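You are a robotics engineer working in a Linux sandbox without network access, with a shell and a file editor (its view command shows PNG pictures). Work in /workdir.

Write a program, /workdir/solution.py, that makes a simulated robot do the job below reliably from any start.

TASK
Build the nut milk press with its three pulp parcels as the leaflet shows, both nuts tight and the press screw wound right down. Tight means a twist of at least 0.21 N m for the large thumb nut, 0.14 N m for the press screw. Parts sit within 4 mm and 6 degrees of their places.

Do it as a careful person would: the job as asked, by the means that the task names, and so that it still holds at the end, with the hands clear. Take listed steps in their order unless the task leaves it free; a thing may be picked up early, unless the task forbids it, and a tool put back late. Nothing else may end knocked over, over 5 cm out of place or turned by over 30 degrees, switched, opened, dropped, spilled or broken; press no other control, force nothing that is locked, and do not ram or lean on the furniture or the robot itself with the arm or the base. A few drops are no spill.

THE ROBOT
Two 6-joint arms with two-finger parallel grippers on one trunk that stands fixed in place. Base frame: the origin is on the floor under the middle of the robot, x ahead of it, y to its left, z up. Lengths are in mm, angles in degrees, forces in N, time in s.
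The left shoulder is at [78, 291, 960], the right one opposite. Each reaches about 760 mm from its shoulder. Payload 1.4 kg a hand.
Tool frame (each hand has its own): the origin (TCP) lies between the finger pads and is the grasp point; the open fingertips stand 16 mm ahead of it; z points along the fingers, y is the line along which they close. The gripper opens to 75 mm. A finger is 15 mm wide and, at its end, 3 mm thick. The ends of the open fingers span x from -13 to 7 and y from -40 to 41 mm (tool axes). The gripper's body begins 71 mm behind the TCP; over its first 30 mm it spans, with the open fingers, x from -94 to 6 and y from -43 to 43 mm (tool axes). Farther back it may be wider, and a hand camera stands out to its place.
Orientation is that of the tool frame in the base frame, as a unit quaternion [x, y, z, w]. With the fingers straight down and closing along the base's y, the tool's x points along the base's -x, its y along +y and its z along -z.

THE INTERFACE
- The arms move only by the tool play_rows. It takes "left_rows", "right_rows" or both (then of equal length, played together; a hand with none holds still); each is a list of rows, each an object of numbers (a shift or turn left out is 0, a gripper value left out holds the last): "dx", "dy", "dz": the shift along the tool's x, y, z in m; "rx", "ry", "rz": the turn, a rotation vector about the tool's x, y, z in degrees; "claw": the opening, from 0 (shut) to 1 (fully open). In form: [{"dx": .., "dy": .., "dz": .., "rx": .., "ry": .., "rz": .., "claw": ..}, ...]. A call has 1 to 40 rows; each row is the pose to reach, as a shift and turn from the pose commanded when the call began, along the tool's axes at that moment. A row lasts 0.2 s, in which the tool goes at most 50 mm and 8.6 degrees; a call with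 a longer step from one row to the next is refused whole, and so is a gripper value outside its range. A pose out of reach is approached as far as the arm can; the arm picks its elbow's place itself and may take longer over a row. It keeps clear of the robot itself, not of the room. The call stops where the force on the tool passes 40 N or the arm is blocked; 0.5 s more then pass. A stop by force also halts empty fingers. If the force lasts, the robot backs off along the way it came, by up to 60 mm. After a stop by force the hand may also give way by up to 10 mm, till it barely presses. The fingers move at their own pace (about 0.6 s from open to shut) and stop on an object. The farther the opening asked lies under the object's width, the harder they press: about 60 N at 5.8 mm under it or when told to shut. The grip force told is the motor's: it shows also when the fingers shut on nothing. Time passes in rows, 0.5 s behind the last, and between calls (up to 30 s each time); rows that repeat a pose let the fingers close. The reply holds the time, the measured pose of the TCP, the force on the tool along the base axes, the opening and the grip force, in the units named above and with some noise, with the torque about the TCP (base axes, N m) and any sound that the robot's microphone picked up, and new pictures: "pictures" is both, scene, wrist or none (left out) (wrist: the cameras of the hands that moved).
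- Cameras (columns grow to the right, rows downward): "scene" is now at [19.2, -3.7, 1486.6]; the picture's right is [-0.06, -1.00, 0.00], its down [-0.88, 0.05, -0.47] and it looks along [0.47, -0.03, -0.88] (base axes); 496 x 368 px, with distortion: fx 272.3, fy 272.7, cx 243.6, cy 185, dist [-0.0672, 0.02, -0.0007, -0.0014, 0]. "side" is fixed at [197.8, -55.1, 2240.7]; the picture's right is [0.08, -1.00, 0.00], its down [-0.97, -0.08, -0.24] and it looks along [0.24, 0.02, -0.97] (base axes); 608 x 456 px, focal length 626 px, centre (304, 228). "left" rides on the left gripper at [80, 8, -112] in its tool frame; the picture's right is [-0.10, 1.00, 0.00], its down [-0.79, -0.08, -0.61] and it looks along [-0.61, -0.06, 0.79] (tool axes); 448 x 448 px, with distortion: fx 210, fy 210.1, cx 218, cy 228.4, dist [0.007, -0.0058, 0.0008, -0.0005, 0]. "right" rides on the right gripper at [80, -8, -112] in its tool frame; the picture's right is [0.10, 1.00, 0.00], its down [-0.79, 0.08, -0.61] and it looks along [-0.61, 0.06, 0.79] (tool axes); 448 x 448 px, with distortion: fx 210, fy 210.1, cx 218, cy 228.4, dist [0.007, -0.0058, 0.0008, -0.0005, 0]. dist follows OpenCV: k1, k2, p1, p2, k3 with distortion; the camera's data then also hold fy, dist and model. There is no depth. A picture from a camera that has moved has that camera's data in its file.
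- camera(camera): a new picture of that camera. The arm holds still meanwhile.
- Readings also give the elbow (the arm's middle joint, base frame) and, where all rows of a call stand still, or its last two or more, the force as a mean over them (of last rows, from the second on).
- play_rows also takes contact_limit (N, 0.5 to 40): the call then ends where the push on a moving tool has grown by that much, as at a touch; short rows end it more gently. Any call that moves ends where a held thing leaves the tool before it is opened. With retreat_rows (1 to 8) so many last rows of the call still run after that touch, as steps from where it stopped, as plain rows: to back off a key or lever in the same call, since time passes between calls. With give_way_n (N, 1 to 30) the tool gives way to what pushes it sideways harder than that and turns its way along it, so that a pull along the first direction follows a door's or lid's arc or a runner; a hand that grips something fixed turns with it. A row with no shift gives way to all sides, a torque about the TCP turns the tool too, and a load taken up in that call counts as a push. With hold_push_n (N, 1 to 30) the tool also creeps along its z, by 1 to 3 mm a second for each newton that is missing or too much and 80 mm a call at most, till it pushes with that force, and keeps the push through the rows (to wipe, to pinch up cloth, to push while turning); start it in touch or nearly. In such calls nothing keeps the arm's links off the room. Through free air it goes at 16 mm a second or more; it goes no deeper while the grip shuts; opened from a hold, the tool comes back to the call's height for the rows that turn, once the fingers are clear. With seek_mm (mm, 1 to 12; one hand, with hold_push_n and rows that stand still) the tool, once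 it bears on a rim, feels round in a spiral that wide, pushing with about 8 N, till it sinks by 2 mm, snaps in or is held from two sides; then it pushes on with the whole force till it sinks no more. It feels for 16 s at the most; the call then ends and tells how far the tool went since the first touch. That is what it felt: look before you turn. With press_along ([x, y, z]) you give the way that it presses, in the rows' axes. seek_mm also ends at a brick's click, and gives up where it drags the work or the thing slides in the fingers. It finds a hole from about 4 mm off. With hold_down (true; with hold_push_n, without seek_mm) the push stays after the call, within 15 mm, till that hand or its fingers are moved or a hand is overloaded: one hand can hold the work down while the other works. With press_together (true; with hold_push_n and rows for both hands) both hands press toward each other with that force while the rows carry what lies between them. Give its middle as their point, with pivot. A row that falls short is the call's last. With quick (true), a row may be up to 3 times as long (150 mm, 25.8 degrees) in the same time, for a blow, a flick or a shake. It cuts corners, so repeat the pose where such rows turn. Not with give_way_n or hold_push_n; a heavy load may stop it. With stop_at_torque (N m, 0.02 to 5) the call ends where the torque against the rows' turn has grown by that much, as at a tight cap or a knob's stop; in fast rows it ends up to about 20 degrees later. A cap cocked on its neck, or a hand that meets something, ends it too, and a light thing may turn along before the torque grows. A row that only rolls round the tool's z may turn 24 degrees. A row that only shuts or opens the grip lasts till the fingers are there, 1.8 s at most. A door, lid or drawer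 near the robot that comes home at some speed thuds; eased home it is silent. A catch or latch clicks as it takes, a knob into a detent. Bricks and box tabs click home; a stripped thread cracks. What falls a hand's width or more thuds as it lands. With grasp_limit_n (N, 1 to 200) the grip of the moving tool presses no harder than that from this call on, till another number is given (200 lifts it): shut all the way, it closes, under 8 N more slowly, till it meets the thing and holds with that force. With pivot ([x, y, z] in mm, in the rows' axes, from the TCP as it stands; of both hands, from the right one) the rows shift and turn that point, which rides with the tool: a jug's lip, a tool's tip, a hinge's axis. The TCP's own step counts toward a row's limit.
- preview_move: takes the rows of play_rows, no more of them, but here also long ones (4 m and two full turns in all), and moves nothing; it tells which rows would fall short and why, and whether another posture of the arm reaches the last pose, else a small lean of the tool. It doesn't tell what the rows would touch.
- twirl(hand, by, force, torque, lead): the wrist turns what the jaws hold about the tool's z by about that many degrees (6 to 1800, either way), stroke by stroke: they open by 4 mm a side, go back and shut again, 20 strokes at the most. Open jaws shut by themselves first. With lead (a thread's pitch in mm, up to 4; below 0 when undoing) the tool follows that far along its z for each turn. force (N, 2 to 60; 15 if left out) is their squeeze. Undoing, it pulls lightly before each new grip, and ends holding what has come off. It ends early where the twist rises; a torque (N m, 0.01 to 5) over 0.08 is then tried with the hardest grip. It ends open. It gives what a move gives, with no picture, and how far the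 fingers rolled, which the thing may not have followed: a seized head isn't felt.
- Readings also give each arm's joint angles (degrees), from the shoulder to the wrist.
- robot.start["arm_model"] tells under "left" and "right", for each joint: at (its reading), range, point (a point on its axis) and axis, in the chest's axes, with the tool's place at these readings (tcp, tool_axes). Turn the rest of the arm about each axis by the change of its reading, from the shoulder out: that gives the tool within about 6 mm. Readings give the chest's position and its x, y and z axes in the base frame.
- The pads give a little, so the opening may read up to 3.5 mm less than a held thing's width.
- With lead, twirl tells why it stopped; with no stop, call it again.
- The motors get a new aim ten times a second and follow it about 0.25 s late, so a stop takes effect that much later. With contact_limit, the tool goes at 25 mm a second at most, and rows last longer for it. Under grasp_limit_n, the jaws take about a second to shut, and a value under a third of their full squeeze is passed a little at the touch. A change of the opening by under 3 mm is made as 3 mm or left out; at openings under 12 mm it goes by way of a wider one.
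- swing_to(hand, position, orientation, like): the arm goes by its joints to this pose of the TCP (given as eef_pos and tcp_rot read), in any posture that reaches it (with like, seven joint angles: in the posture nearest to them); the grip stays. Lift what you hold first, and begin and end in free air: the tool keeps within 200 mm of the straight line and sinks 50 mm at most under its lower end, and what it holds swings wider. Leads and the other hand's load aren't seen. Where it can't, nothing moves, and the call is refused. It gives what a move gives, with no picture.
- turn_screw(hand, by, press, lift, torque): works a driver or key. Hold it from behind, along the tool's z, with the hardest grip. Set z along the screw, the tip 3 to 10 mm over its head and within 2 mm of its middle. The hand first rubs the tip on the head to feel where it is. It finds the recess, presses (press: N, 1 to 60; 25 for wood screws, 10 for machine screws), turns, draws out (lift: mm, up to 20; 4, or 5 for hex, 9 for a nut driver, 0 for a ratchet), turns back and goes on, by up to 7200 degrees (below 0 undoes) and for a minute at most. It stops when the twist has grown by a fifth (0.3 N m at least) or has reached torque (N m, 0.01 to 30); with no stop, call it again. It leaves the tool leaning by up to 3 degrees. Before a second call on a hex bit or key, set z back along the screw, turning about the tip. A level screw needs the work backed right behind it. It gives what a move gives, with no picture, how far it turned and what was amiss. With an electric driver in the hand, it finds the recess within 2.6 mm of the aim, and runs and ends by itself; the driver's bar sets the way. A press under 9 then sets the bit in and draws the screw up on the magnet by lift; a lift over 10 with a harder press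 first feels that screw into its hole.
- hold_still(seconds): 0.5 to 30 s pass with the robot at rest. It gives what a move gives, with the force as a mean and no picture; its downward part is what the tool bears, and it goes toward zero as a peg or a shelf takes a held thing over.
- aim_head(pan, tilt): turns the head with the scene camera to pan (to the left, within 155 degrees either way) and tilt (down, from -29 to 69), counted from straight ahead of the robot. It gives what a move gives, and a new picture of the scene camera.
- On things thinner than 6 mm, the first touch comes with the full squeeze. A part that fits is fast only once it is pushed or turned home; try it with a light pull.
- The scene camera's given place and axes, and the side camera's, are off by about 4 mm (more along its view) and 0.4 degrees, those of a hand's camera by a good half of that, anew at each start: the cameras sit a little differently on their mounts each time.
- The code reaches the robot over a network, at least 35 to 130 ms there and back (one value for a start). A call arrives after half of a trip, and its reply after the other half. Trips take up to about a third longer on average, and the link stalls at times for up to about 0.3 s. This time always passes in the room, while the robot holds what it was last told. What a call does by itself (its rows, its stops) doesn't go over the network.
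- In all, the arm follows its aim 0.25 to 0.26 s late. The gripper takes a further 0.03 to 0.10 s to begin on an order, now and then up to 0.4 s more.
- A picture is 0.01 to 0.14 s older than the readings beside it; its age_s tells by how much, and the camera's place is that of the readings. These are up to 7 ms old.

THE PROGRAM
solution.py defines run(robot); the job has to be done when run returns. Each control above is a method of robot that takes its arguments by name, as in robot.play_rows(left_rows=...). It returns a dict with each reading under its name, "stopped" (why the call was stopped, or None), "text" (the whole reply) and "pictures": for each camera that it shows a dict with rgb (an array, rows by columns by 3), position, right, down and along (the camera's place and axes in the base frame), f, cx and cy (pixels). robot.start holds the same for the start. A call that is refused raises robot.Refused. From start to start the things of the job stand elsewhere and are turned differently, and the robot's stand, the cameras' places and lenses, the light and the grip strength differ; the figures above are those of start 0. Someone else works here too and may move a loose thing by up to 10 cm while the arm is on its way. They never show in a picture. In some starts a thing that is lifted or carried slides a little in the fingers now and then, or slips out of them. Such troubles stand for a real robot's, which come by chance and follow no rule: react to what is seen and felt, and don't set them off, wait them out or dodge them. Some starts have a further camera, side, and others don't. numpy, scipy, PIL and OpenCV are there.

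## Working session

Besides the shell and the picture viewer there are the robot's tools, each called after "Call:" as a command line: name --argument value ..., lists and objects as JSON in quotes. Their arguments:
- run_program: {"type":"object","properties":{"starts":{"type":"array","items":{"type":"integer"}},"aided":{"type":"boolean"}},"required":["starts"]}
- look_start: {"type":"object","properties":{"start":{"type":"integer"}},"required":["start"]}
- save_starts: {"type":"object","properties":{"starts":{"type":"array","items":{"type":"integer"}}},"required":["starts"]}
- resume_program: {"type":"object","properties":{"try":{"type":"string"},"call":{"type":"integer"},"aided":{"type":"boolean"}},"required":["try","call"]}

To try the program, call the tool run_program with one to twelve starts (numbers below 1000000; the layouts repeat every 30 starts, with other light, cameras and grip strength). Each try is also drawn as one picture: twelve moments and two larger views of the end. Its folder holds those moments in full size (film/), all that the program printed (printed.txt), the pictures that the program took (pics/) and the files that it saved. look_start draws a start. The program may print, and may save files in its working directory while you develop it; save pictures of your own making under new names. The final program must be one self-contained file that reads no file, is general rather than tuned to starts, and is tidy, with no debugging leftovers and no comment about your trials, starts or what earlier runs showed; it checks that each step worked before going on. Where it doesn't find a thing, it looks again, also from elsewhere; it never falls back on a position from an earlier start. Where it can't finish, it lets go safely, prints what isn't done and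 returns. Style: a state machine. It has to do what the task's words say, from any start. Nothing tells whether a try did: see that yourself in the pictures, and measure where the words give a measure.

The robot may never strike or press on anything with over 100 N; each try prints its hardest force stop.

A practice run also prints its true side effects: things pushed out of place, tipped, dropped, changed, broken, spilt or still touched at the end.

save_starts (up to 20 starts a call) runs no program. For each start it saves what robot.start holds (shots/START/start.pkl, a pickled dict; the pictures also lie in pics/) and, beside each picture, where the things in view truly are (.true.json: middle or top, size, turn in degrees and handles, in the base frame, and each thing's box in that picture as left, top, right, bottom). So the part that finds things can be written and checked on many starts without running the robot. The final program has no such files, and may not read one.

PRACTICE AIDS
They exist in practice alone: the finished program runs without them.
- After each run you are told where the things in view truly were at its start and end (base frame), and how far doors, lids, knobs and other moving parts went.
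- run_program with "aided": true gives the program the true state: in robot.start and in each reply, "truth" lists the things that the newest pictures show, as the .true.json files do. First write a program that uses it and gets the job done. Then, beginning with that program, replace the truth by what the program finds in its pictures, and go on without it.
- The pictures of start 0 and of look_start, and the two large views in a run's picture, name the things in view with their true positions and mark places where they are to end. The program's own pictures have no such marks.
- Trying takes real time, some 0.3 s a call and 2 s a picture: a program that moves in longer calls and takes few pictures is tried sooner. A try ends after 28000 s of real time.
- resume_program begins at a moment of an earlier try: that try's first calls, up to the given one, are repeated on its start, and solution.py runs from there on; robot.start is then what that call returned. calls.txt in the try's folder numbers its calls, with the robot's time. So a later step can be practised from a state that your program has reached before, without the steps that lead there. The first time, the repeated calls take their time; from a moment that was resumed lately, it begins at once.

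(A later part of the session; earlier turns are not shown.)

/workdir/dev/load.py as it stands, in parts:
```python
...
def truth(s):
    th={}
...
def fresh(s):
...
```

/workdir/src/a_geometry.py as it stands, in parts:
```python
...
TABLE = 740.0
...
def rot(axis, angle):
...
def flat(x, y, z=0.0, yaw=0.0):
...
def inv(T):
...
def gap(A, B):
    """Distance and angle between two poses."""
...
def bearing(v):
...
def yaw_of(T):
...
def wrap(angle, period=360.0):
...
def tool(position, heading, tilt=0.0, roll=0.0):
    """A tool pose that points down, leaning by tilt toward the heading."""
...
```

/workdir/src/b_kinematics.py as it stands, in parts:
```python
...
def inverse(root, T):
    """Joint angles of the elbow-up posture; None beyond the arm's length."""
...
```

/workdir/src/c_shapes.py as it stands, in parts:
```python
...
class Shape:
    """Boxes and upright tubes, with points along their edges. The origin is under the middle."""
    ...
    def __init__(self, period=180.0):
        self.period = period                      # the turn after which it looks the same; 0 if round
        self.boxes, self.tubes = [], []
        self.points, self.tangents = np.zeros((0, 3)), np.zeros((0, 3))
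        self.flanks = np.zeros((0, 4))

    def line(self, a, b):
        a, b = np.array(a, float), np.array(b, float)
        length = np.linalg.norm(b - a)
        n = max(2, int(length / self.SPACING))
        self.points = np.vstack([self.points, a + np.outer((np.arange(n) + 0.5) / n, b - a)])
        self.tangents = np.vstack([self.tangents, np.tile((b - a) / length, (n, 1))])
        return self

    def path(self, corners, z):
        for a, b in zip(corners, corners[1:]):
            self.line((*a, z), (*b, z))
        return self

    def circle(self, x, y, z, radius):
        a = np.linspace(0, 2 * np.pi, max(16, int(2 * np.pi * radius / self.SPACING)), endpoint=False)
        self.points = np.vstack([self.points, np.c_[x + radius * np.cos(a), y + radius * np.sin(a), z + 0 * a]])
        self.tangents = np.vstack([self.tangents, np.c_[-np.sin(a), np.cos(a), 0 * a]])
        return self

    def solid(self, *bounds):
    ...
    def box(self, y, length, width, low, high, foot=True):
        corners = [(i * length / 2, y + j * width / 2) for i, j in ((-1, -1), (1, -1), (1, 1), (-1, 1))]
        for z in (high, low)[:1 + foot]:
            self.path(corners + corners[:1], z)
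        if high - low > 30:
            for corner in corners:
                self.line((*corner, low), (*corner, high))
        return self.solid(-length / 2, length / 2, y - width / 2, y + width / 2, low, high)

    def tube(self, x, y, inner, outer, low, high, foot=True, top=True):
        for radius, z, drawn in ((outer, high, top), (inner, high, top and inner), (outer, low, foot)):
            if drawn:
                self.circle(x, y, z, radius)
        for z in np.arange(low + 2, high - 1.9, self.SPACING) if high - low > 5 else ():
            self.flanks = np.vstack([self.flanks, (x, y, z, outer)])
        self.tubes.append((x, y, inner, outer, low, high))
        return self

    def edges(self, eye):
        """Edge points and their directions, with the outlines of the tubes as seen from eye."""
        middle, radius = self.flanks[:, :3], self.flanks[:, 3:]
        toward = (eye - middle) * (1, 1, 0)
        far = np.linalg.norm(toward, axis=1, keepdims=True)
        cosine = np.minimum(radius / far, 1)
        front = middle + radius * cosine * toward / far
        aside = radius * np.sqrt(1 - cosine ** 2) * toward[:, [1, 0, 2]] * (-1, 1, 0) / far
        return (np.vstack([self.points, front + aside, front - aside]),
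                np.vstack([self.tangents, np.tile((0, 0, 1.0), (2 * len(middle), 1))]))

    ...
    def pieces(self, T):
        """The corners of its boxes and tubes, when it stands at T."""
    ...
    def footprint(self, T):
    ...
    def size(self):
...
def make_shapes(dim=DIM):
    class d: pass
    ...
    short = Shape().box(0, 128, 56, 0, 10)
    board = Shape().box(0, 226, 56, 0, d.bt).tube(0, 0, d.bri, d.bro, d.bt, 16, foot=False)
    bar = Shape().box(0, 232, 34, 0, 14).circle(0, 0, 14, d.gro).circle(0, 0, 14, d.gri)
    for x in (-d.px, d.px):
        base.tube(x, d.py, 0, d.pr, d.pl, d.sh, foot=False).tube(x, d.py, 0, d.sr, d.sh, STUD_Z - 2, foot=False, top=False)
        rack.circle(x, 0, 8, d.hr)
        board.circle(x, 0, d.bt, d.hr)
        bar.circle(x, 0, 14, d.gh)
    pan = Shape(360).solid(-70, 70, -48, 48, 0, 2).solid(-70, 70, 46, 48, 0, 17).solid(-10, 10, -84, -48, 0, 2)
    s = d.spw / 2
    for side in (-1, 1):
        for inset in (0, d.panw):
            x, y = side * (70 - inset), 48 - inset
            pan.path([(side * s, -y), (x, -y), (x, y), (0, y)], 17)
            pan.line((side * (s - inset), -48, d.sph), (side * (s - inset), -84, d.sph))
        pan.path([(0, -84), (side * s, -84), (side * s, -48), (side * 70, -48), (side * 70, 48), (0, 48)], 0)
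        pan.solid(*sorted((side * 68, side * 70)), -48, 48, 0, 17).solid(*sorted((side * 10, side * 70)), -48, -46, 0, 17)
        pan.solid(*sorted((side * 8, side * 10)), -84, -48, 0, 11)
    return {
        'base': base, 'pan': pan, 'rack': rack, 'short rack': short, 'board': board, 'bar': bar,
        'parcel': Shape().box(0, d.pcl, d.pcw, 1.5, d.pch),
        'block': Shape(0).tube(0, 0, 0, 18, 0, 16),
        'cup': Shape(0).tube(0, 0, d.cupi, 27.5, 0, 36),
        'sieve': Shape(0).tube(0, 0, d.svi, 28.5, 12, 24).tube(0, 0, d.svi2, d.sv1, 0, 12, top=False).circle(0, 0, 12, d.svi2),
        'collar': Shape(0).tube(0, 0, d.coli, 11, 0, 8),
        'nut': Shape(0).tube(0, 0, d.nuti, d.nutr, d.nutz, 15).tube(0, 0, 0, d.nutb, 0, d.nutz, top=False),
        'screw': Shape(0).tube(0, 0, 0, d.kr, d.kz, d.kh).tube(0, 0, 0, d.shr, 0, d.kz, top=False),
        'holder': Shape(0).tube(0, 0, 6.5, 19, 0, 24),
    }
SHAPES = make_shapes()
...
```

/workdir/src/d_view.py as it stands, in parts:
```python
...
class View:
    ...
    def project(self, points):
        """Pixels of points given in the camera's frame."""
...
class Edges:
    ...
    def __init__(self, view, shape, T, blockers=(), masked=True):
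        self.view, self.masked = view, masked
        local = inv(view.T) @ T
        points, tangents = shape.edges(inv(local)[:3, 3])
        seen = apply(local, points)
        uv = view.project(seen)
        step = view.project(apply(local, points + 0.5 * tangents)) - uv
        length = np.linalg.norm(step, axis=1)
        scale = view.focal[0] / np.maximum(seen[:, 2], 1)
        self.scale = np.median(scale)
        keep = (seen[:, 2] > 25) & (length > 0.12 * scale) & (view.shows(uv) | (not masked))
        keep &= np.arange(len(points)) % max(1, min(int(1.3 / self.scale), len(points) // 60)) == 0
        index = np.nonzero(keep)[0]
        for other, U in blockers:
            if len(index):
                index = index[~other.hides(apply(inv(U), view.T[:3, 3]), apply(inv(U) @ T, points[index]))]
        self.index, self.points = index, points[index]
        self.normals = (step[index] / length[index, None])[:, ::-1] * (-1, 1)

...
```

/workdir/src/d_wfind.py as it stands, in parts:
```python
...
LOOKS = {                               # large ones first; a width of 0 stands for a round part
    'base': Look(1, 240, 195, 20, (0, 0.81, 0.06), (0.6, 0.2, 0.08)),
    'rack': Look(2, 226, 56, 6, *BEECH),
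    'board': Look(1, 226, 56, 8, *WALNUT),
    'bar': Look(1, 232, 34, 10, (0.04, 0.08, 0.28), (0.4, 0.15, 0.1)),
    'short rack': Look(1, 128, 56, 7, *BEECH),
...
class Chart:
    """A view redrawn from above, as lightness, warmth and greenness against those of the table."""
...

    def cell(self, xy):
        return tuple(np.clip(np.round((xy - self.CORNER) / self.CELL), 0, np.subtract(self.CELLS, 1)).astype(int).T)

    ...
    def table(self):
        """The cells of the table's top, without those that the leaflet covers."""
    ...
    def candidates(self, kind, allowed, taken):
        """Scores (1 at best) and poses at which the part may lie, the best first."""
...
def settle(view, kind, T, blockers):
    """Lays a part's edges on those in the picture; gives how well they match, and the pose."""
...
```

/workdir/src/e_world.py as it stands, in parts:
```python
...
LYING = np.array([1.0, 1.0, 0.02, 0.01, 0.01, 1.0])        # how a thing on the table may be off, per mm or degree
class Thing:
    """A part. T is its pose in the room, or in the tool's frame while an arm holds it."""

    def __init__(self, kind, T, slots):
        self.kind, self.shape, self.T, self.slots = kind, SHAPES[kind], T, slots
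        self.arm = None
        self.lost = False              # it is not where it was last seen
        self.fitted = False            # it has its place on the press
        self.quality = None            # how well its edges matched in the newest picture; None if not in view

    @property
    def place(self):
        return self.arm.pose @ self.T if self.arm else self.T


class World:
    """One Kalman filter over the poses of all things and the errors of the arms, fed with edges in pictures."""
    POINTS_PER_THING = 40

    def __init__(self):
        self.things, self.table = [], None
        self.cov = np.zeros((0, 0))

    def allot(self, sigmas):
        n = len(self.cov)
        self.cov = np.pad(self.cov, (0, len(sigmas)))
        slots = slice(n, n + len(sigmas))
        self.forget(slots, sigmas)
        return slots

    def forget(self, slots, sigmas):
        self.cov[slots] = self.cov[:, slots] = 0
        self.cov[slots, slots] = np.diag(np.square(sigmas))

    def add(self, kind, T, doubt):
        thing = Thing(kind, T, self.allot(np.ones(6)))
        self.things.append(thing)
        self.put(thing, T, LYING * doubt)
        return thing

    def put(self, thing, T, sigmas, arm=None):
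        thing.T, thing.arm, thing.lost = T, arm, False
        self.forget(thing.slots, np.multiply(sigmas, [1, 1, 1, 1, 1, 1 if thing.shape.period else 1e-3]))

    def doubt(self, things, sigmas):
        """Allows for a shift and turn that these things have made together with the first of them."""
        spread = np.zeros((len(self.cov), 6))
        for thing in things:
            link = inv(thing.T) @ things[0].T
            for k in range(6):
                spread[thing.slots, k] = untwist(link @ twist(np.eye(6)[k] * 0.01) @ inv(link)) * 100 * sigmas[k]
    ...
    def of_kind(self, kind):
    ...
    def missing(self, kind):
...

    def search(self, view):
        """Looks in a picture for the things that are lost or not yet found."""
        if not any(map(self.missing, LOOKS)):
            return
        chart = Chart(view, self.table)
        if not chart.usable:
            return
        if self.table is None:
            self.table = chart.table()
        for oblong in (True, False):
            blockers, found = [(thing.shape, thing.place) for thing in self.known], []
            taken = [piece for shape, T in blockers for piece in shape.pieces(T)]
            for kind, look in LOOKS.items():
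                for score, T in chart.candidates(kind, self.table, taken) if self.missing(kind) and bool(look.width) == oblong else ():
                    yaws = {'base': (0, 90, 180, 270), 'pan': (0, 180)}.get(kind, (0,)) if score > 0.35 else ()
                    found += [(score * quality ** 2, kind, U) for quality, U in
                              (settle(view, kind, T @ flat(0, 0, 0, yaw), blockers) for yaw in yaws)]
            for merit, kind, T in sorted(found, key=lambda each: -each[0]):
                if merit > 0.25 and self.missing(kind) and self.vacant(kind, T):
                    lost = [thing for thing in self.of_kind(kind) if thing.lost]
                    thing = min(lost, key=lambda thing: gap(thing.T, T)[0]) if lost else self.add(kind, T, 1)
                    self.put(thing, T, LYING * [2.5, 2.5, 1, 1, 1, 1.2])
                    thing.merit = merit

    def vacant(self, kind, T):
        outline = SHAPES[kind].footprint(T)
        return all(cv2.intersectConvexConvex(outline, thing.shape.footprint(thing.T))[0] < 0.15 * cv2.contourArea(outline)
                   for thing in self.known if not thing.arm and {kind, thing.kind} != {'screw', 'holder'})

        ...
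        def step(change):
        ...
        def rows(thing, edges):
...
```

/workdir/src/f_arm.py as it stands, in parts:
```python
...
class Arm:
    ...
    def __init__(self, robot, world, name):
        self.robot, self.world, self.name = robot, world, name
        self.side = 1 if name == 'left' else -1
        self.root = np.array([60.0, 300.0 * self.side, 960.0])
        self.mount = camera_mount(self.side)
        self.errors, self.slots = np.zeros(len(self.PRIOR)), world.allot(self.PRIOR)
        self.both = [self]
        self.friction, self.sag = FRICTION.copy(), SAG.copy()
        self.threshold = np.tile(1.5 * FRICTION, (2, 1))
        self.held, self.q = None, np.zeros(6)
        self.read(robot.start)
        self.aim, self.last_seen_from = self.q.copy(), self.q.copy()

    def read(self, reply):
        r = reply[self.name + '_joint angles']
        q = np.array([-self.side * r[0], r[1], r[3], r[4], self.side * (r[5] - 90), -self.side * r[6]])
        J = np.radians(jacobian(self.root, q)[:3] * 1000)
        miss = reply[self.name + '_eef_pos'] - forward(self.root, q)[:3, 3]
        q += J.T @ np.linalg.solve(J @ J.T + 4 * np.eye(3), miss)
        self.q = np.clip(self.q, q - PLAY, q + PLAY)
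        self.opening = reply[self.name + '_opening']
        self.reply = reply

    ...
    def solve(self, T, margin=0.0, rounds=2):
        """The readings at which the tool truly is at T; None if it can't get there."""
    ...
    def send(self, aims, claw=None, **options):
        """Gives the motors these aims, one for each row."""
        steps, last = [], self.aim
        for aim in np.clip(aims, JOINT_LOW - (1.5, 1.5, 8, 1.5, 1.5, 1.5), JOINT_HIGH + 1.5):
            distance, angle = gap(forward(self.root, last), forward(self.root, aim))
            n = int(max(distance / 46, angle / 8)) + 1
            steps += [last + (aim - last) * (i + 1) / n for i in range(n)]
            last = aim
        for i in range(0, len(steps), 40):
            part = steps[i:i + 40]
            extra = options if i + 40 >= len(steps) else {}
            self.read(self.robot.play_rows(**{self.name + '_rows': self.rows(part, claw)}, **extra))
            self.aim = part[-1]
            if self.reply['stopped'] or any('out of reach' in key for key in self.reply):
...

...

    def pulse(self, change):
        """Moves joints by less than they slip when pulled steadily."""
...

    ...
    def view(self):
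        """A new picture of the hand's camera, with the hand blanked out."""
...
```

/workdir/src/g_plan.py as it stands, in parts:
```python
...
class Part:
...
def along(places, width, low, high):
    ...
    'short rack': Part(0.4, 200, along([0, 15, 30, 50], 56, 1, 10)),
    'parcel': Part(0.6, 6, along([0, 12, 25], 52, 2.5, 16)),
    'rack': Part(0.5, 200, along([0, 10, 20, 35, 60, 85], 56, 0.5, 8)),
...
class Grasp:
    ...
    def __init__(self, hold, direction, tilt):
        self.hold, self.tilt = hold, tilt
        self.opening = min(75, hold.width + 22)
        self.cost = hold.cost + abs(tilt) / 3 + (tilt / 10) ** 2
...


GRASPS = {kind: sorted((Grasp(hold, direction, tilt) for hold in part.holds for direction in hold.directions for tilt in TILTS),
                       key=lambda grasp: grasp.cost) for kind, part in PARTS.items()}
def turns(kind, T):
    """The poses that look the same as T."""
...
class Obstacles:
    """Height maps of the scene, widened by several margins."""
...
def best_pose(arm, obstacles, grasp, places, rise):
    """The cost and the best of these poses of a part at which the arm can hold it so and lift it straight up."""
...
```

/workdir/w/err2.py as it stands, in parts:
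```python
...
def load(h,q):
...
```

View /workdir/w/a.png

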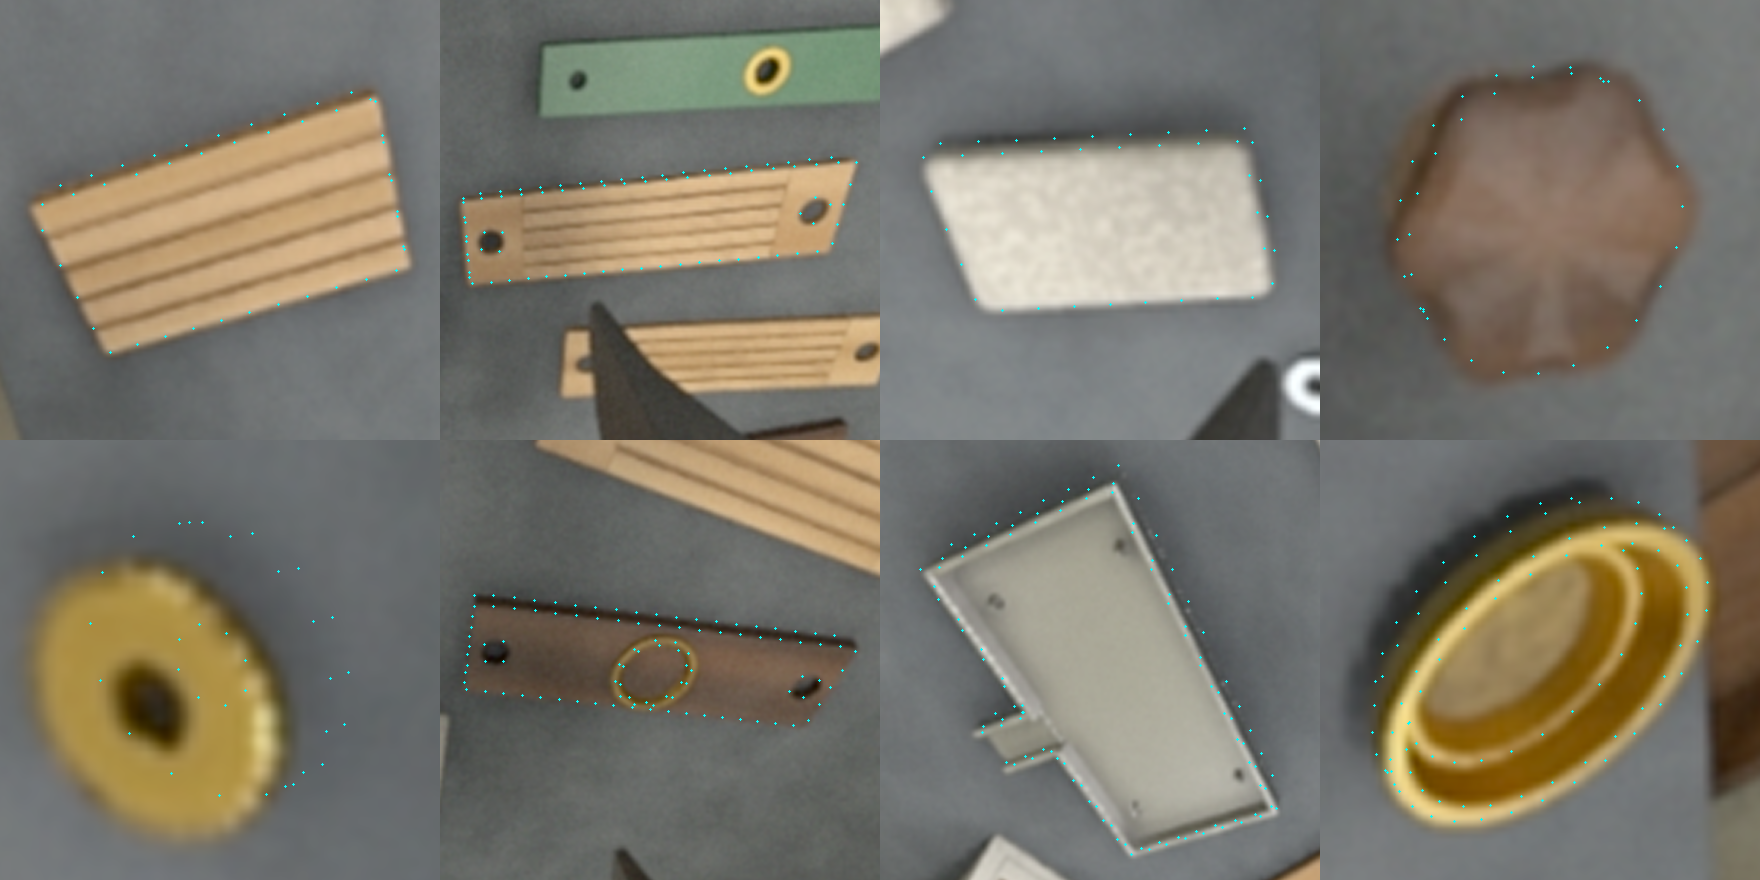

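```bash
cd /workdir && python - <<'EOF'
p='/workdir/src/c_shapes.py';s=open(p).read()
s=s.replace('''        self.flanks = np.zeros((0, 4))

    def line(self, a, b):
        a, b = np.array(a, float), np.array(b, float)
        length = np.linalg.norm(b - a)
        n = max(2, int(length / self.SPACING))
        self.points = np.vstack([self.points, a + np.outer((np.arange(n) + 0.5) / n, b - a)])
        self.tangents = np.vstack([self.tangents, np.tile((b - a) / length, (n, 1))])
        return self

    def path(self, corners, z):
        for a, b in zip(corners, corners[1:]):
            self.line((*a, z), (*b, z))
        return self

    def circle(self, x, y, z, radius):
        a = np.linspace(0, 2 * np.pi, max(16, int(2 * np.pi * radius / self.SPACING)), endpoint=False)
        self.points = np.vstack([self.points, np.c_[x + radius * np.cos(a), y + radius * np.sin(a), z + 0 * a]])
        self.tangents = np.vstack([self.tangents, np.c_[-np.sin(a), np.cos(a), 0 * a]])
        return self
''','''        self.walls = np.zeros(0)                  # for points at a wall's foot, the height of that wall
        self.flanks = np.zeros((0, 4))

    def add(self, points, tangents, wall):
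        self.points, self.tangents = np.vstack([self.points, points]), np.vstack([self.tangents, tangents])
        self.walls = np.r_[self.walls, np.full(len(points), wall)]
        return self

    def line(self, a, b, wall=0, spacing=SPACING):
        a, b = np.array(a, float), np.array(b, float)
        length = np.linalg.norm(b - a)
        n = max(2, int(length / spacing))
        return self.add(a + np.outer((np.arange(n) + 0.5) / n, b - a), np.tile((b - a) / length, (n, 1)), wall)

    def path(self, corners, z, wall=0):
        for a, b in zip(corners, corners[1:]):
            self.line((*a, z), (*b, z), wall)
        return self

    def circle(self, x, y, z, radius, wall=0):
        a = np.linspace(0, 2 * np.pi, max(16, int(2 * np.pi * radius / self.SPACING)), endpoint=False)
        return self.add(np.c_[x + radius * np.cos(a), y + radius * np.sin(a), z + 0 * a], np.c_[-np.sin(a), np.cos(a), 0 * a], wall)
''')
s=s.replace("            self.path(corners + corners[:1], z)\n","            self.path(corners + corners[:1], z, high - z)\n")
s=s.replace("                self.circle(x, y, z, radius)\n","                self.circle(x, y, z, radius, high - z)\n")
s=s.replace('''                np.vstack([self.tangents, np.tile((0, 0, 1.0), (2 * len(middle), 1))]))''','''                np.vstack([self.tangents, np.tile((0, 0, 1.0), (2 * len(middle), 1))]), np.pad(self.walls, (0, 2 * len(middle))))''')
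s=s.replace("(side * 70, 48), (0, 48)], 0)","(side * 70, 48), (0, 48)], 0, 9)")
s=s.replace("Shape().box(0, d.pcl, d.pcw, 1.5, d.pch)","Shape().box(0, d.pcl, d.pcw, 0, d.pch, foot=False)")
s=s.replace("    pan = Shape(360)","    for y in (-17.1, -5.7, 5.7, 17.1):\n        rack.line((-78, y, 8), (78, y, 8), spacing=9)\n        short.line((-64, y, 10), (64, y, 10), spacing=9)\n    pan = Shape(360)")
open(p,'w').write(s)
p='/workdir/src/d_view.py';s=open(p).read()
s=s.replace("points, tangents = shape.edges(","points, tangents, walls = shape.edges(")
s=s.replace("        keep &= np.arange(len(points))","""        rise = view.project(seen + np.outer(walls, local[:3, 2])) - uv
        keep &= (walls == 0) | (np.abs(rise[:, 0] * step[:, 1] - rise[:, 1] * step[:, 0]) > 4.5 * length)
        keep &= np.arange(len(points))""")
open(p,'w').write(s)
EOF
export OMP_NUM_THREADS=1 OPENBLAS_NUM_THREADS=1; (python dev/t_det.py 0 > w/o0 2>&1 & python dev/t_det.py 1 > w/o1 2>&1; wait); cat w/o0 w/o1
```

```text
33 [ 285. -465.] [982.5 730. ] rms 1.4    18s rms 0.8 low missing
       3.7/1.9 2.4/0.8 3.7/0.5 1.6/0.3 1.2/0.4 1.5/0.4 5.7/5.3 11.2/1.1 7.5/0.6 2.4/0.4 2.6/0.2 0.5/0.2
38 [ 280.  -457.5] [967.5 730. ] rms 2.9    22s rms 2.5 block[4,0] sieve[5,0] low collar29 missing
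       8.3/2.8 8.4/0.8 7.0/0.8 3.3/0.5 5.1/0.4 0.5/0.2 6.3/2.4 4.0/1.8 2.3/0.5 2.9/0.3 2.5/0.8 0.3/0.5
40 [ 232.5 -352.5] [930. 840.] rms 1.2    20s rms 1.4 low cup32 sieve28 missing
       10.5/4.2 2.5/0.9 5.5/1.2 3.8/0.9 3.3/0.9 3.1/0.8 2.3/4.1 10.7/1.5 2.1/0.6 2.0/0.4 0.5/0.6 1.6/0.6
46 [ 177.5 -355. ] [875. 825.] rms 4.7    19s rms 1.0 low cup33 missing holder
       5.0/3.2 7.9/0.2 4.4/0.5 2.9/0.2 1.1/0.4 1.5/0.5 6.8/3.4 5.9/1.1 1.4/1.0 1.1/0.4 1.5/0.8 1.2/0.6
48 [ 232.5 -362.5] [932.5 835. ] rms 1.3    15s rms 1.5 board[4,1] low sieve28 missing
       4.0/3.8 5.2/0.3 2.1/0.8 2.7/0.3 2.5/0.4 1.1/0.4 6.5/4.1 10.8/0.7 6.8/0.7 2.6/0.3 3.6/0.1 1.4/0.3
55 [ 285. -305.] [985. 895.] rms 1.5    28s rms 1.0 low short rack34 board32 collar31 missing sieve holder
       6.4/4.2 4.6/0.3 2.3/0.6 1.4/0.1 1.3/0.3 0.9/0.5 5.9/2.6 3.9/0.9 1.0/0.5 2.1/0.3 1.2/0.3 1.4/0.4
35 [ 225. -365.] [937.5 830. ] rms 1.3    24s rms 1.0 low missing holder
       5.6/4.6 7.3/0.3 2.3/0.6 1.2/0.3 1.1/0.2 1.0/0.3 4.9/3.5 7.0/1.7 4.6/1.0 3.2/0.2 2.0/0.5 1.1/0.6
39 [ 237.5 -310. ] [942.5 885. ] rms 1.2    26s rms 1.0 low bar35 sieve30 missing holder
       6.6/5.8 6.6/0.5 2.9/0.8 2.3/0.2 2.0/0.2 0.4/0.1 10.2/5.7 9.7/1.4 3.1/0.4 1.9/0.6 3.2/0.5 1.2/0.6
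45 [ 337.5 -400. ] [985.  792.5] rms 2.1    25s rms 1.1 collar?(808,211)28 low cup33 missing holder
       5.0/3.2 4.3/1.5 12.8/0.8 6.8/0.5 3.2/0.7 4.0/0.8 12.2/3.4 3.6/1.4 1.5/0.3 2.5/0.4 1.6/0.2 1.8/0.3
47 [ 177.5 -347.5] [890. 850.] rms 1.4    19s rms 1.2 low collar32 missing holder
       12.4/1.6 7.1/0.5 2.9/0.9 1.1/0.2 1.9/0.3 1.7/0.5 15.5/3.7 12.5/1.4 1.9/0.7 2.0/0.3 1.5/0.7 0.7/0.2
50 [ 177.5 -407.5] [890. 790.] rms 1.2    18s rms 1.0 low collar31 cup29 missing
       6.1/3.8 3.5/0.5 1.5/0.7 2.9/0.4 0.9/0.6 0.3/0.0 8.2/2.8 4.8/1.2 1.4/0.6 1.3/0.3 0.8/0.4 1.1/0.4
57 [ 287.5 -360. ] [977.5 827.5] rms 1.9    25s rms 1.5 low missing
       2.4/4.7 4.6/0.9 3.1/0.6 1.6/0.2 1.3/0.6 1.2/0.4 2.4/1.4 3.3/1.3 2.8/0.6 2.0/0.3 2.4/0.7 1.1/0.5
```

```bash
cd /workdir && cat > dev/t_x.py <<'EOF'
exec(open('/workdir/dev/load.py').read())
for s in range(30):
    W,arms=fresh(s)
    for k,T in truth(s): W.add(k,T,1)
    out=[]
    for t in W.things:
        if t.kind=='base': continue
        ob=Obstacles(W,[t]);ok=None
        for g in GRASPS[t.kind]:
            for a in arms.values():
                if np.linalg.norm(t.T[:2,3]-a.root[:2])<800 and best_pose(a,ob,g,turns(t.kind,t.T),25): ok=g,a;break
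            if ok: break
        a=min(arms.values(),key=lambda a:np.linalg.norm(t.T[:2,3]-a.root[:2]));d=t.T[:2,3]-a.root[:2]
        if not ok: out.append('NO %s r%d a%d'%(t.kind,np.linalg.norm(d),wrap(yaw_of(t.T)-bearing(d),t.shape.period or 1)))
        elif ok[0].tilt>38: out.append('%s t%d'%(t.kind,ok[0].tilt))
    print(s,' | '.join(out))
EOF
time python dev/t_x.py
```

```text
0 rack t45 | NO board r706 a-77
1 NO block r606 a0
2 short rack t50
3 NO collar r712 a0
4 short rack t45 | board t50
5 NO short rack r686 a-81
6 NO short rack r683 a-69
7 
8 short rack t45 | NO collar r689 a0
9 
10 
11 
12 
13 NO short rack r623 a83
14 NO short rack r636 a57
15 short rack t50 | NO rack r561 a81
16 NO short rack r612 a76
17 
18 NO board r728 a68
19 NO short rack r722 a78 | board t50
20 NO short rack r648 a62
21 
22 NO short rack r657 a83
23 NO rack r548 a80 | NO board r703 a42
24 NO short rack r647 a59
25 NO sieve r673 a0 | NO short rack r684 a42
26 short rack t50 | NO rack r627 a66 | board t50
27 pan t50 | NO short rack r664 a85
28 
29 
real	0m25.174s
user	0m14.271s
sys	0m0.303s
```

```bash
cd /workdir && python - <<'EOF'
p='/workdir/src/e_world.py';s=open(p).read()
a=s.index("    def search(self, view):");b=s.index("    def vacant(")
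s=s[:a]+'''    @property
    def base(self):
        return self.of_kind('base')[0]

    @property
    def press(self):
        return [self.base] + [thing for thing in self.things if thing.fitted]

    def search(self, view, head=False):
        """Looks in a picture for the things that are lost or not yet found."""
        if not any(map(self.missing, LOOKS)):
            return
        chart = Chart(view, self.table)
        if not chart.usable:
            return
        if self.table is None:
            self.table = chart.table()
        for oblong in (True, False):
            blockers, found = [(thing.shape, thing.place) for thing in self.known], []
            taken = [piece for shape, T in blockers for piece in shape.pieces(T)]
            for kind, look in LOOKS.items():
                for score, T in chart.candidates(kind, self.table, taken) if self.missing(kind) and bool(look.width) == oblong else ():
                    yaws = {'base': (0, 90, 180, 270), 'pan': (0, 180)}.get(kind, (0,)) if score > 0.35 else ()
                    found += [(score * quality ** 2, kind, U) for quality, U in
                              (settle(view, kind, T @ flat(0, 0, 0, yaw), blockers) for yaw in yaws)]
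            for merit, kind, T in sorted(found, key=lambda each: -each[0]):
                if merit > (0.3 if kind == 'collar' else 0.25) and self.missing(kind) and self.vacant(kind, T):
                    self.found(kind, T, 9 if head else 5).merit = merit

    def found(self, kind, T, slack):
        """Enters a find. One that is within slack of where a lost thing was only confirms that."""
        lost = [thing for thing in self.of_kind(kind) if thing.lost]
        thing = min(lost, key=lambda thing: gap(thing.T, T)[0]) if lost else self.add(kind, T, 1)
        turn = wrap(yaw_of(T) - yaw_of(thing.T), thing.shape.period) if thing.shape.period else 0
        if not lost or gap(thing.T, T)[0] > slack or abs(turn) > slack * 0.7:
            self.move(thing, flat(*T[:2, 3], TABLE, yaw_of(thing.T) + turn), 2.5)
        thing.lost = False
        return thing

    def move(self, thing, T, doubt):
        """Sets a thing anew on the table; the base takes the fitted parts along."""
        group, motion = self.press if thing.kind == 'base' else [thing], T @ inv(thing.T)
        for each in group:
            self.put(each, motion @ each.T, LYING * 0.4)
        self.doubt(group, LYING * [doubt, doubt, 1, 1, 1, doubt / 2 * bool(thing.shape.period)])

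'''+s[b:]
s=s.replace("                   for thing in self.known if not thing.arm and {kind","                   for thing in self.known if not (thing.arm or thing.fitted) and {kind")
open(p,'w').write(s)

p='/workdir/src/f_arm.py';s=open(p).read()
s=s.replace("            extra = options if i + 40 >= len(steps) else {}\n","").replace("self.rows(part, claw)}, **extra))","self.rows(part, claw)}, **options))")
s=s.replace('''    def pulse(self''','''    def grip(self, opening, **options):
        """Moves the fingers alone and waits for them."""
        self.send([self.aim], opening, **options)
        for _ in range(4):
            before = self.opening
            self.send([self.aim])
            if abs(self.opening - before) < 0.5:
                break

    def pulse(self''')
s=s.replace("        self.held, self.q = None, np.zeros(6)","        self.held, self.grasp, self.q = None, None, np.zeros(6)")
s=s.replace('''    def read(self, reply):''','''    def station(self, reach, heading, height, tilt=0.0, roll=0.0):
        """A tool pose given from the arm's foot; heading and roll count outward."""
        heading *= self.side
        return tool(np.r_[self.root[:2] + reach * rot('z', heading)[:2, 0], height], heading, tilt, roll * self.side)

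    def read(self, reply):''')
open(p,'w').write(s)

p='/workdir/src/g_plan.py';s=open(p).read()
s=s.replace("self.opening = min(75, hold.width + 22)","self.opening = min(72, hold.width + 22)")
s=s.replace("    'parcel': Part(0.6, 6,","    'parcel': Part(0.6, 5,")
s+='''

def options(arm, obstacles, kind, places, rise, final=False, most=12):
    """The cheapest grasps with which the arm holds the part at one of these places: cost, grasp and place."""
    found = []
    if min(np.linalg.norm(T[:2, 3] - arm.root[:2]) for T in places) < 790:
        for grasp in GRASPS[kind]:
            if len(found) >= most and grasp.cost > found[most - 1][0]:
                break
            best = (grasp.hold.final or not final) and best_pose(arm, obstacles, grasp, places, rise)
            if best:
                found = sorted(found + [(grasp.cost + best[0], grasp, best[1])], key=lambda option: option[0])
    return found[:most]


class Floor:
    """How far each spot of the table is from the nearest thing, kept outline or edge."""

    def __init__(self, world, without=(), kept=()):
        free = np.uint8(world.table)
        for outline in [thing.shape.footprint(thing.T) for thing in world.things if not thing.arm and thing not in without] + list(kept):
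            cv2.fillConvexPoly(free, np.int32((outline - Chart.CORNER)[:, ::-1] / Chart.CELL * 16), 0, shift=4)
        self.room = cv2.distanceTransform(np.pad(free, 1), cv2.DIST_L2, 5)[1:-1, 1:-1] * Chart.CELL

    def clearance(self, kind, places):
        """The room round a part at each of these places."""
        points = SHAPES[kind].points
        points = np.vstack([points[::len(points) // 70 + 1], np.zeros(3)])
        xy = np.einsum('nij,kj->nki', places[:, :2, :3], points) + places[:, None, :2, 3]
        return self.room[Chart.cell(xy.reshape(-1, 2))].reshape(len(places), -1).min(1)

    def spots(self, kind):
        """Free places for a part, and the room round each."""
        xy = np.mgrid[200:620:15, -420:860:15].reshape(2, -1).T
        xy = xy[self.room[Chart.cell(xy)] > SHAPES[kind].size[:2].min() / 2]
        places = np.array([flat(x, y, TABLE, yaw) for x, y in xy for yaw in range(0, int(SHAPES[kind].period) or 1, 15)]).reshape(-1, 4, 4)
        room = self.clearance(kind, places)
        return places[room > 12], room[room > 12]
'''
open(p,'w').write(s)
p='/workdir/src/d_wfind.py';s=open(p).read()
s=s.replace('''    def cell(self, xy):
        return tuple(np.clip(np.round((xy - self.CORNER) / self.CELL), 0, np.subtract(self.CELLS, 1)).astype(int).T)''','''    @classmethod
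    def cell(cls, xy):
        return tuple(np.clip(np.round((xy - cls.CORNER) / cls.CELL), 0, np.subtract(cls.CELLS, 1)).astype(int).T)''')
open(p,'w').write(s)
EOF
cat > dev/t_x.py <<'EOF'
exec(open('/workdir/dev/load.py').read())
SEATS=[('cup',(0,-60,14),40),('sieve',(0,-60,38),40),('pan',(0,28,68),40),('short rack',(0,28,70),40),('parcel',(0,28,80),40),('rack',(0,28,96),125),('parcel',(0,28,104),40),('rack',(0,28,120),100),('parcel',(0,28,128),40),('board',(0,28,144),80),('block',(0,28,155),30),('bar',(0,28,178),45),('collar',(97,28,192),30),('collar',(-97,28,192),30),('nut',(97,28,212),15),('nut',(-97,28,212),15),('screw',(0,28,192),15)]
for r,yaw in ((345,-90),(375,-90),(400,-90),(375,-70),(375,-110),(375,90)):
    W,arms=fresh(0);a=arms['left'];B=flat(60+r,300,TABLE,yaw)@flat(0,-28);W.add('base',B,1);out=[]
    for k,loc,rise in SEATS:
        T=B@flat(*loc);o=options(a,Obstacles(W),k,turns(k,T),rise,True,3)
        out.append(k[:4]+' '+(','.join('x%d t%d'%(g.hold.x,g.tilt) for c,g,U in o[:1])+' c%d r%d'%(o[0][0],a.solve(o[0][2]@o[0][1].T)[5]) if o else 'NONE'));W.add(k,T,1)
    print(r,yaw,' | '.join(out))
EOF
time python dev/t_x.py
```

```text
345 -90 cup x0 t0 c0 r0 | siev x0 t0 c0 r0 | pan x0 t0 c0 r0 | shor NONE | parc x-25 t-8 c19 r83 | rack x-10 t0 c7 r84 | parc x-12 t0 c8 r84 | rack x0 t8 c7 r87 | parc x0 t0 c2 r82 | boar x0 t0 c2 r82 | bloc x0 t0 c0 r0 | bar x0 t0 c2 r82 | coll x0 t0 c0 r0 | coll x0 t0 c0 r0 | nut x0 t0 c1 r26 | nut x0 t0 c1 r-26 | scre x0 t0 c1 r40
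375 -90 cup x0 t0 c0 r0 | siev x0 t0 c0 r0 | pan x0 t0 c0 r0 | shor NONE | parc x-25 t-8 c19 r83 | rack x-10 t0 c7 r85 | parc x-12 t0 c8 r85 | rack x0 t8 c7 r-87 | parc x0 t0 c2 r83 | boar x0 t0 c2 r83 | bloc x0 t0 c0 r0 | bar x0 t0 c2 r83 | coll x0 t0 c1 r-54 | coll x0 t0 c1 r54 | nut x0 t0 c3 r-83 | nut x0 t0 c3 r83 | scre x0 t8 c3 r0
400 -90 cup x0 t0 c0 r0 | siev x0 t0 c0 r0 | pan x0 t0 c0 r0 | shor NONE | parc x-25 t-8 c19 r84 | rack x-10 t0 c7 r85 | parc x-12 t0 c8 r85 | rack x0 t8 c7 r87 | parc x0 t0 c2 r83 | boar x0 t0 c2 r83 | bloc x0 t0 c0 r0 | bar x0 t0 c2 r83 | coll x0 t0 c2 r85 | coll x0 t0 c2 r-85 | nut x0 t8 c3 r1 | nut x0 t8 c3 r-1 | scre x0 t8 c3 r0
375 -70 cup x0 t0 c0 r-22 | siev x0 t0 c0 r-9 | pan x0 t0 c0 r-21 | shor NONE | parc x-25 t-8 c18 r64 | rack x-10 t0 c7 r65 | parc x0 t8 c6 r67 | rack x0 t8 c6 r67 | parc x0 t0 c2 r64 | boar x0 t0 c2 r64 | bloc x0 t0 c0 r-4 | bar x0 t0 c2 r64 | coll x0 t0 c3 r96 | coll x0 t0 c0 r-4 | nut x0 t8 c3 r-2 | nut x0 t0 c1 r-4 | scre x0 t0 c3 r-88
375 -110 cup x0 t0 c0 r22 | siev x0 t0 c0 r9 | pan x0 t0 c0 r21 | shor NONE | parc x-25 t-8 c18 r-64 | rack x-10 t0 c7 r-65 | parc x-12 t0 c8 r-65 | rack x0 t8 c6 r-67 | parc x0 t0 c2 r-64 | boar x0 t0 c2 r-64 | bloc x0 t0 c0 r4 | bar x0 t0 c2 r-64 | coll x0 t0 c0 r4 | coll x0 t0 c3 r-96 | nut x0 t0 c1 r4 | nut x0 t8 c3 r2 | scre x0 t0 c3 r88
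375 90 cup x0 t0 c0 r0 | siev x0 t0 c0 r0 | pan x0 t0 c0 r0 | shor NONE | parc x-25 t-8 c19 r-83 | rack x-10 t0 c7 r85 | parc x-12 t0 c8 r-85 | rack x0 t8 c7 r-87 | parc x0 t0 c2 r-83 | boar x0 t0 c2 r-83 | bloc x0 t0 c0 r0 | bar x0 t0 c2 r-83 | coll x0 t0 c1 r54 | coll x0 t0 c1 r-54 | nut x0 t0 c3 r83 | nut x0 t0 c3 r-83 | scre x0 t8 c3 r0
real	0m8.990s
user	0m5.747s
sys	0m0.569s
```

```bash
cd /workdir && cat > dev/t_x.py <<'EOF'
exec(open('/workdir/dev/load.py').read())
root=np.array([60,300,960.])
for z in (960,975,990,1005):
    print(z,*['%d:%s'%(r,'%.0f/%.0f'%(q[2],q[3]) if q is not None else '-') for r in range(260,440,20) for q in [inverse(root,tool((60+r,300,z),0))]])
EOF
python dev/t_x.py; python - <<'EOF'
import pickle
s=pickle.load(open('/workdir/shots/0/start.pkl','rb'))
for j in s['arm_model']['left']['joints'] if 'joints' in s['arm_model']['left'] else [s['arm_model']['left']]: print(j)
EOF
```

```text
960 260:102/71 280:96/72 300:91/73 320:85/75 340:78/76 360:71/79 380:63/82 400:52/86 420:38/92
975 260:98/75 280:93/75 300:88/77 320:82/78 340:75/80 360:67/82 380:58/86 400:47/90 420:28/99
990 260:95/78 280:90/79 300:84/80 320:78/82 340:71/84 360:63/86 380:53/90 400:40/95 420:-
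1005 260:91/82 280:86/82 300:80/83 320:74/85 340:67/87 360:58/90 380:47/94 400:30/102 420:-
{'at': [27.18, 9.38, 0.0, 87.72, 82.25, 88.75, 26.78], 'range': [[-148.0, 173.0], [-88.0, 118.0], [0.0, 0.0], [2.0, 175.0], [-88.0, 88.0], [2.0, 178.0], [-118.0, 118.0]], 'point': [[60.0, 300.0, -40.9], [77.8, 290.8, 0.0], [77.8, 290.8, 0.0], [116.1, 271.2, 260.5], [338.9, 156.7, 289.7], [374.8, 138.3, 216.2], [339.7, 155.5, 180.4]], 'axis': [[0.0, 0.0, -1.0], [0.4569, 0.8895, 0.0], [0.0, 0.0, 0.0], [0.4569, 0.8895, 0.0], [0.4569, 0.8895, 0.0], [0.8895, -0.4568, 0.0113], [-0.0001, 0.0245, 0.9997]], 'slides': [False, False, False, False, False, False, False], 'tcp': [295.7, 152.6, 49.5], 'tool_axes': [[-1.0, 0.0072, -0.0003], [0.0072, 0.9997, -0.0245], [0.0001, -0.0245, -0.9997]]}
```

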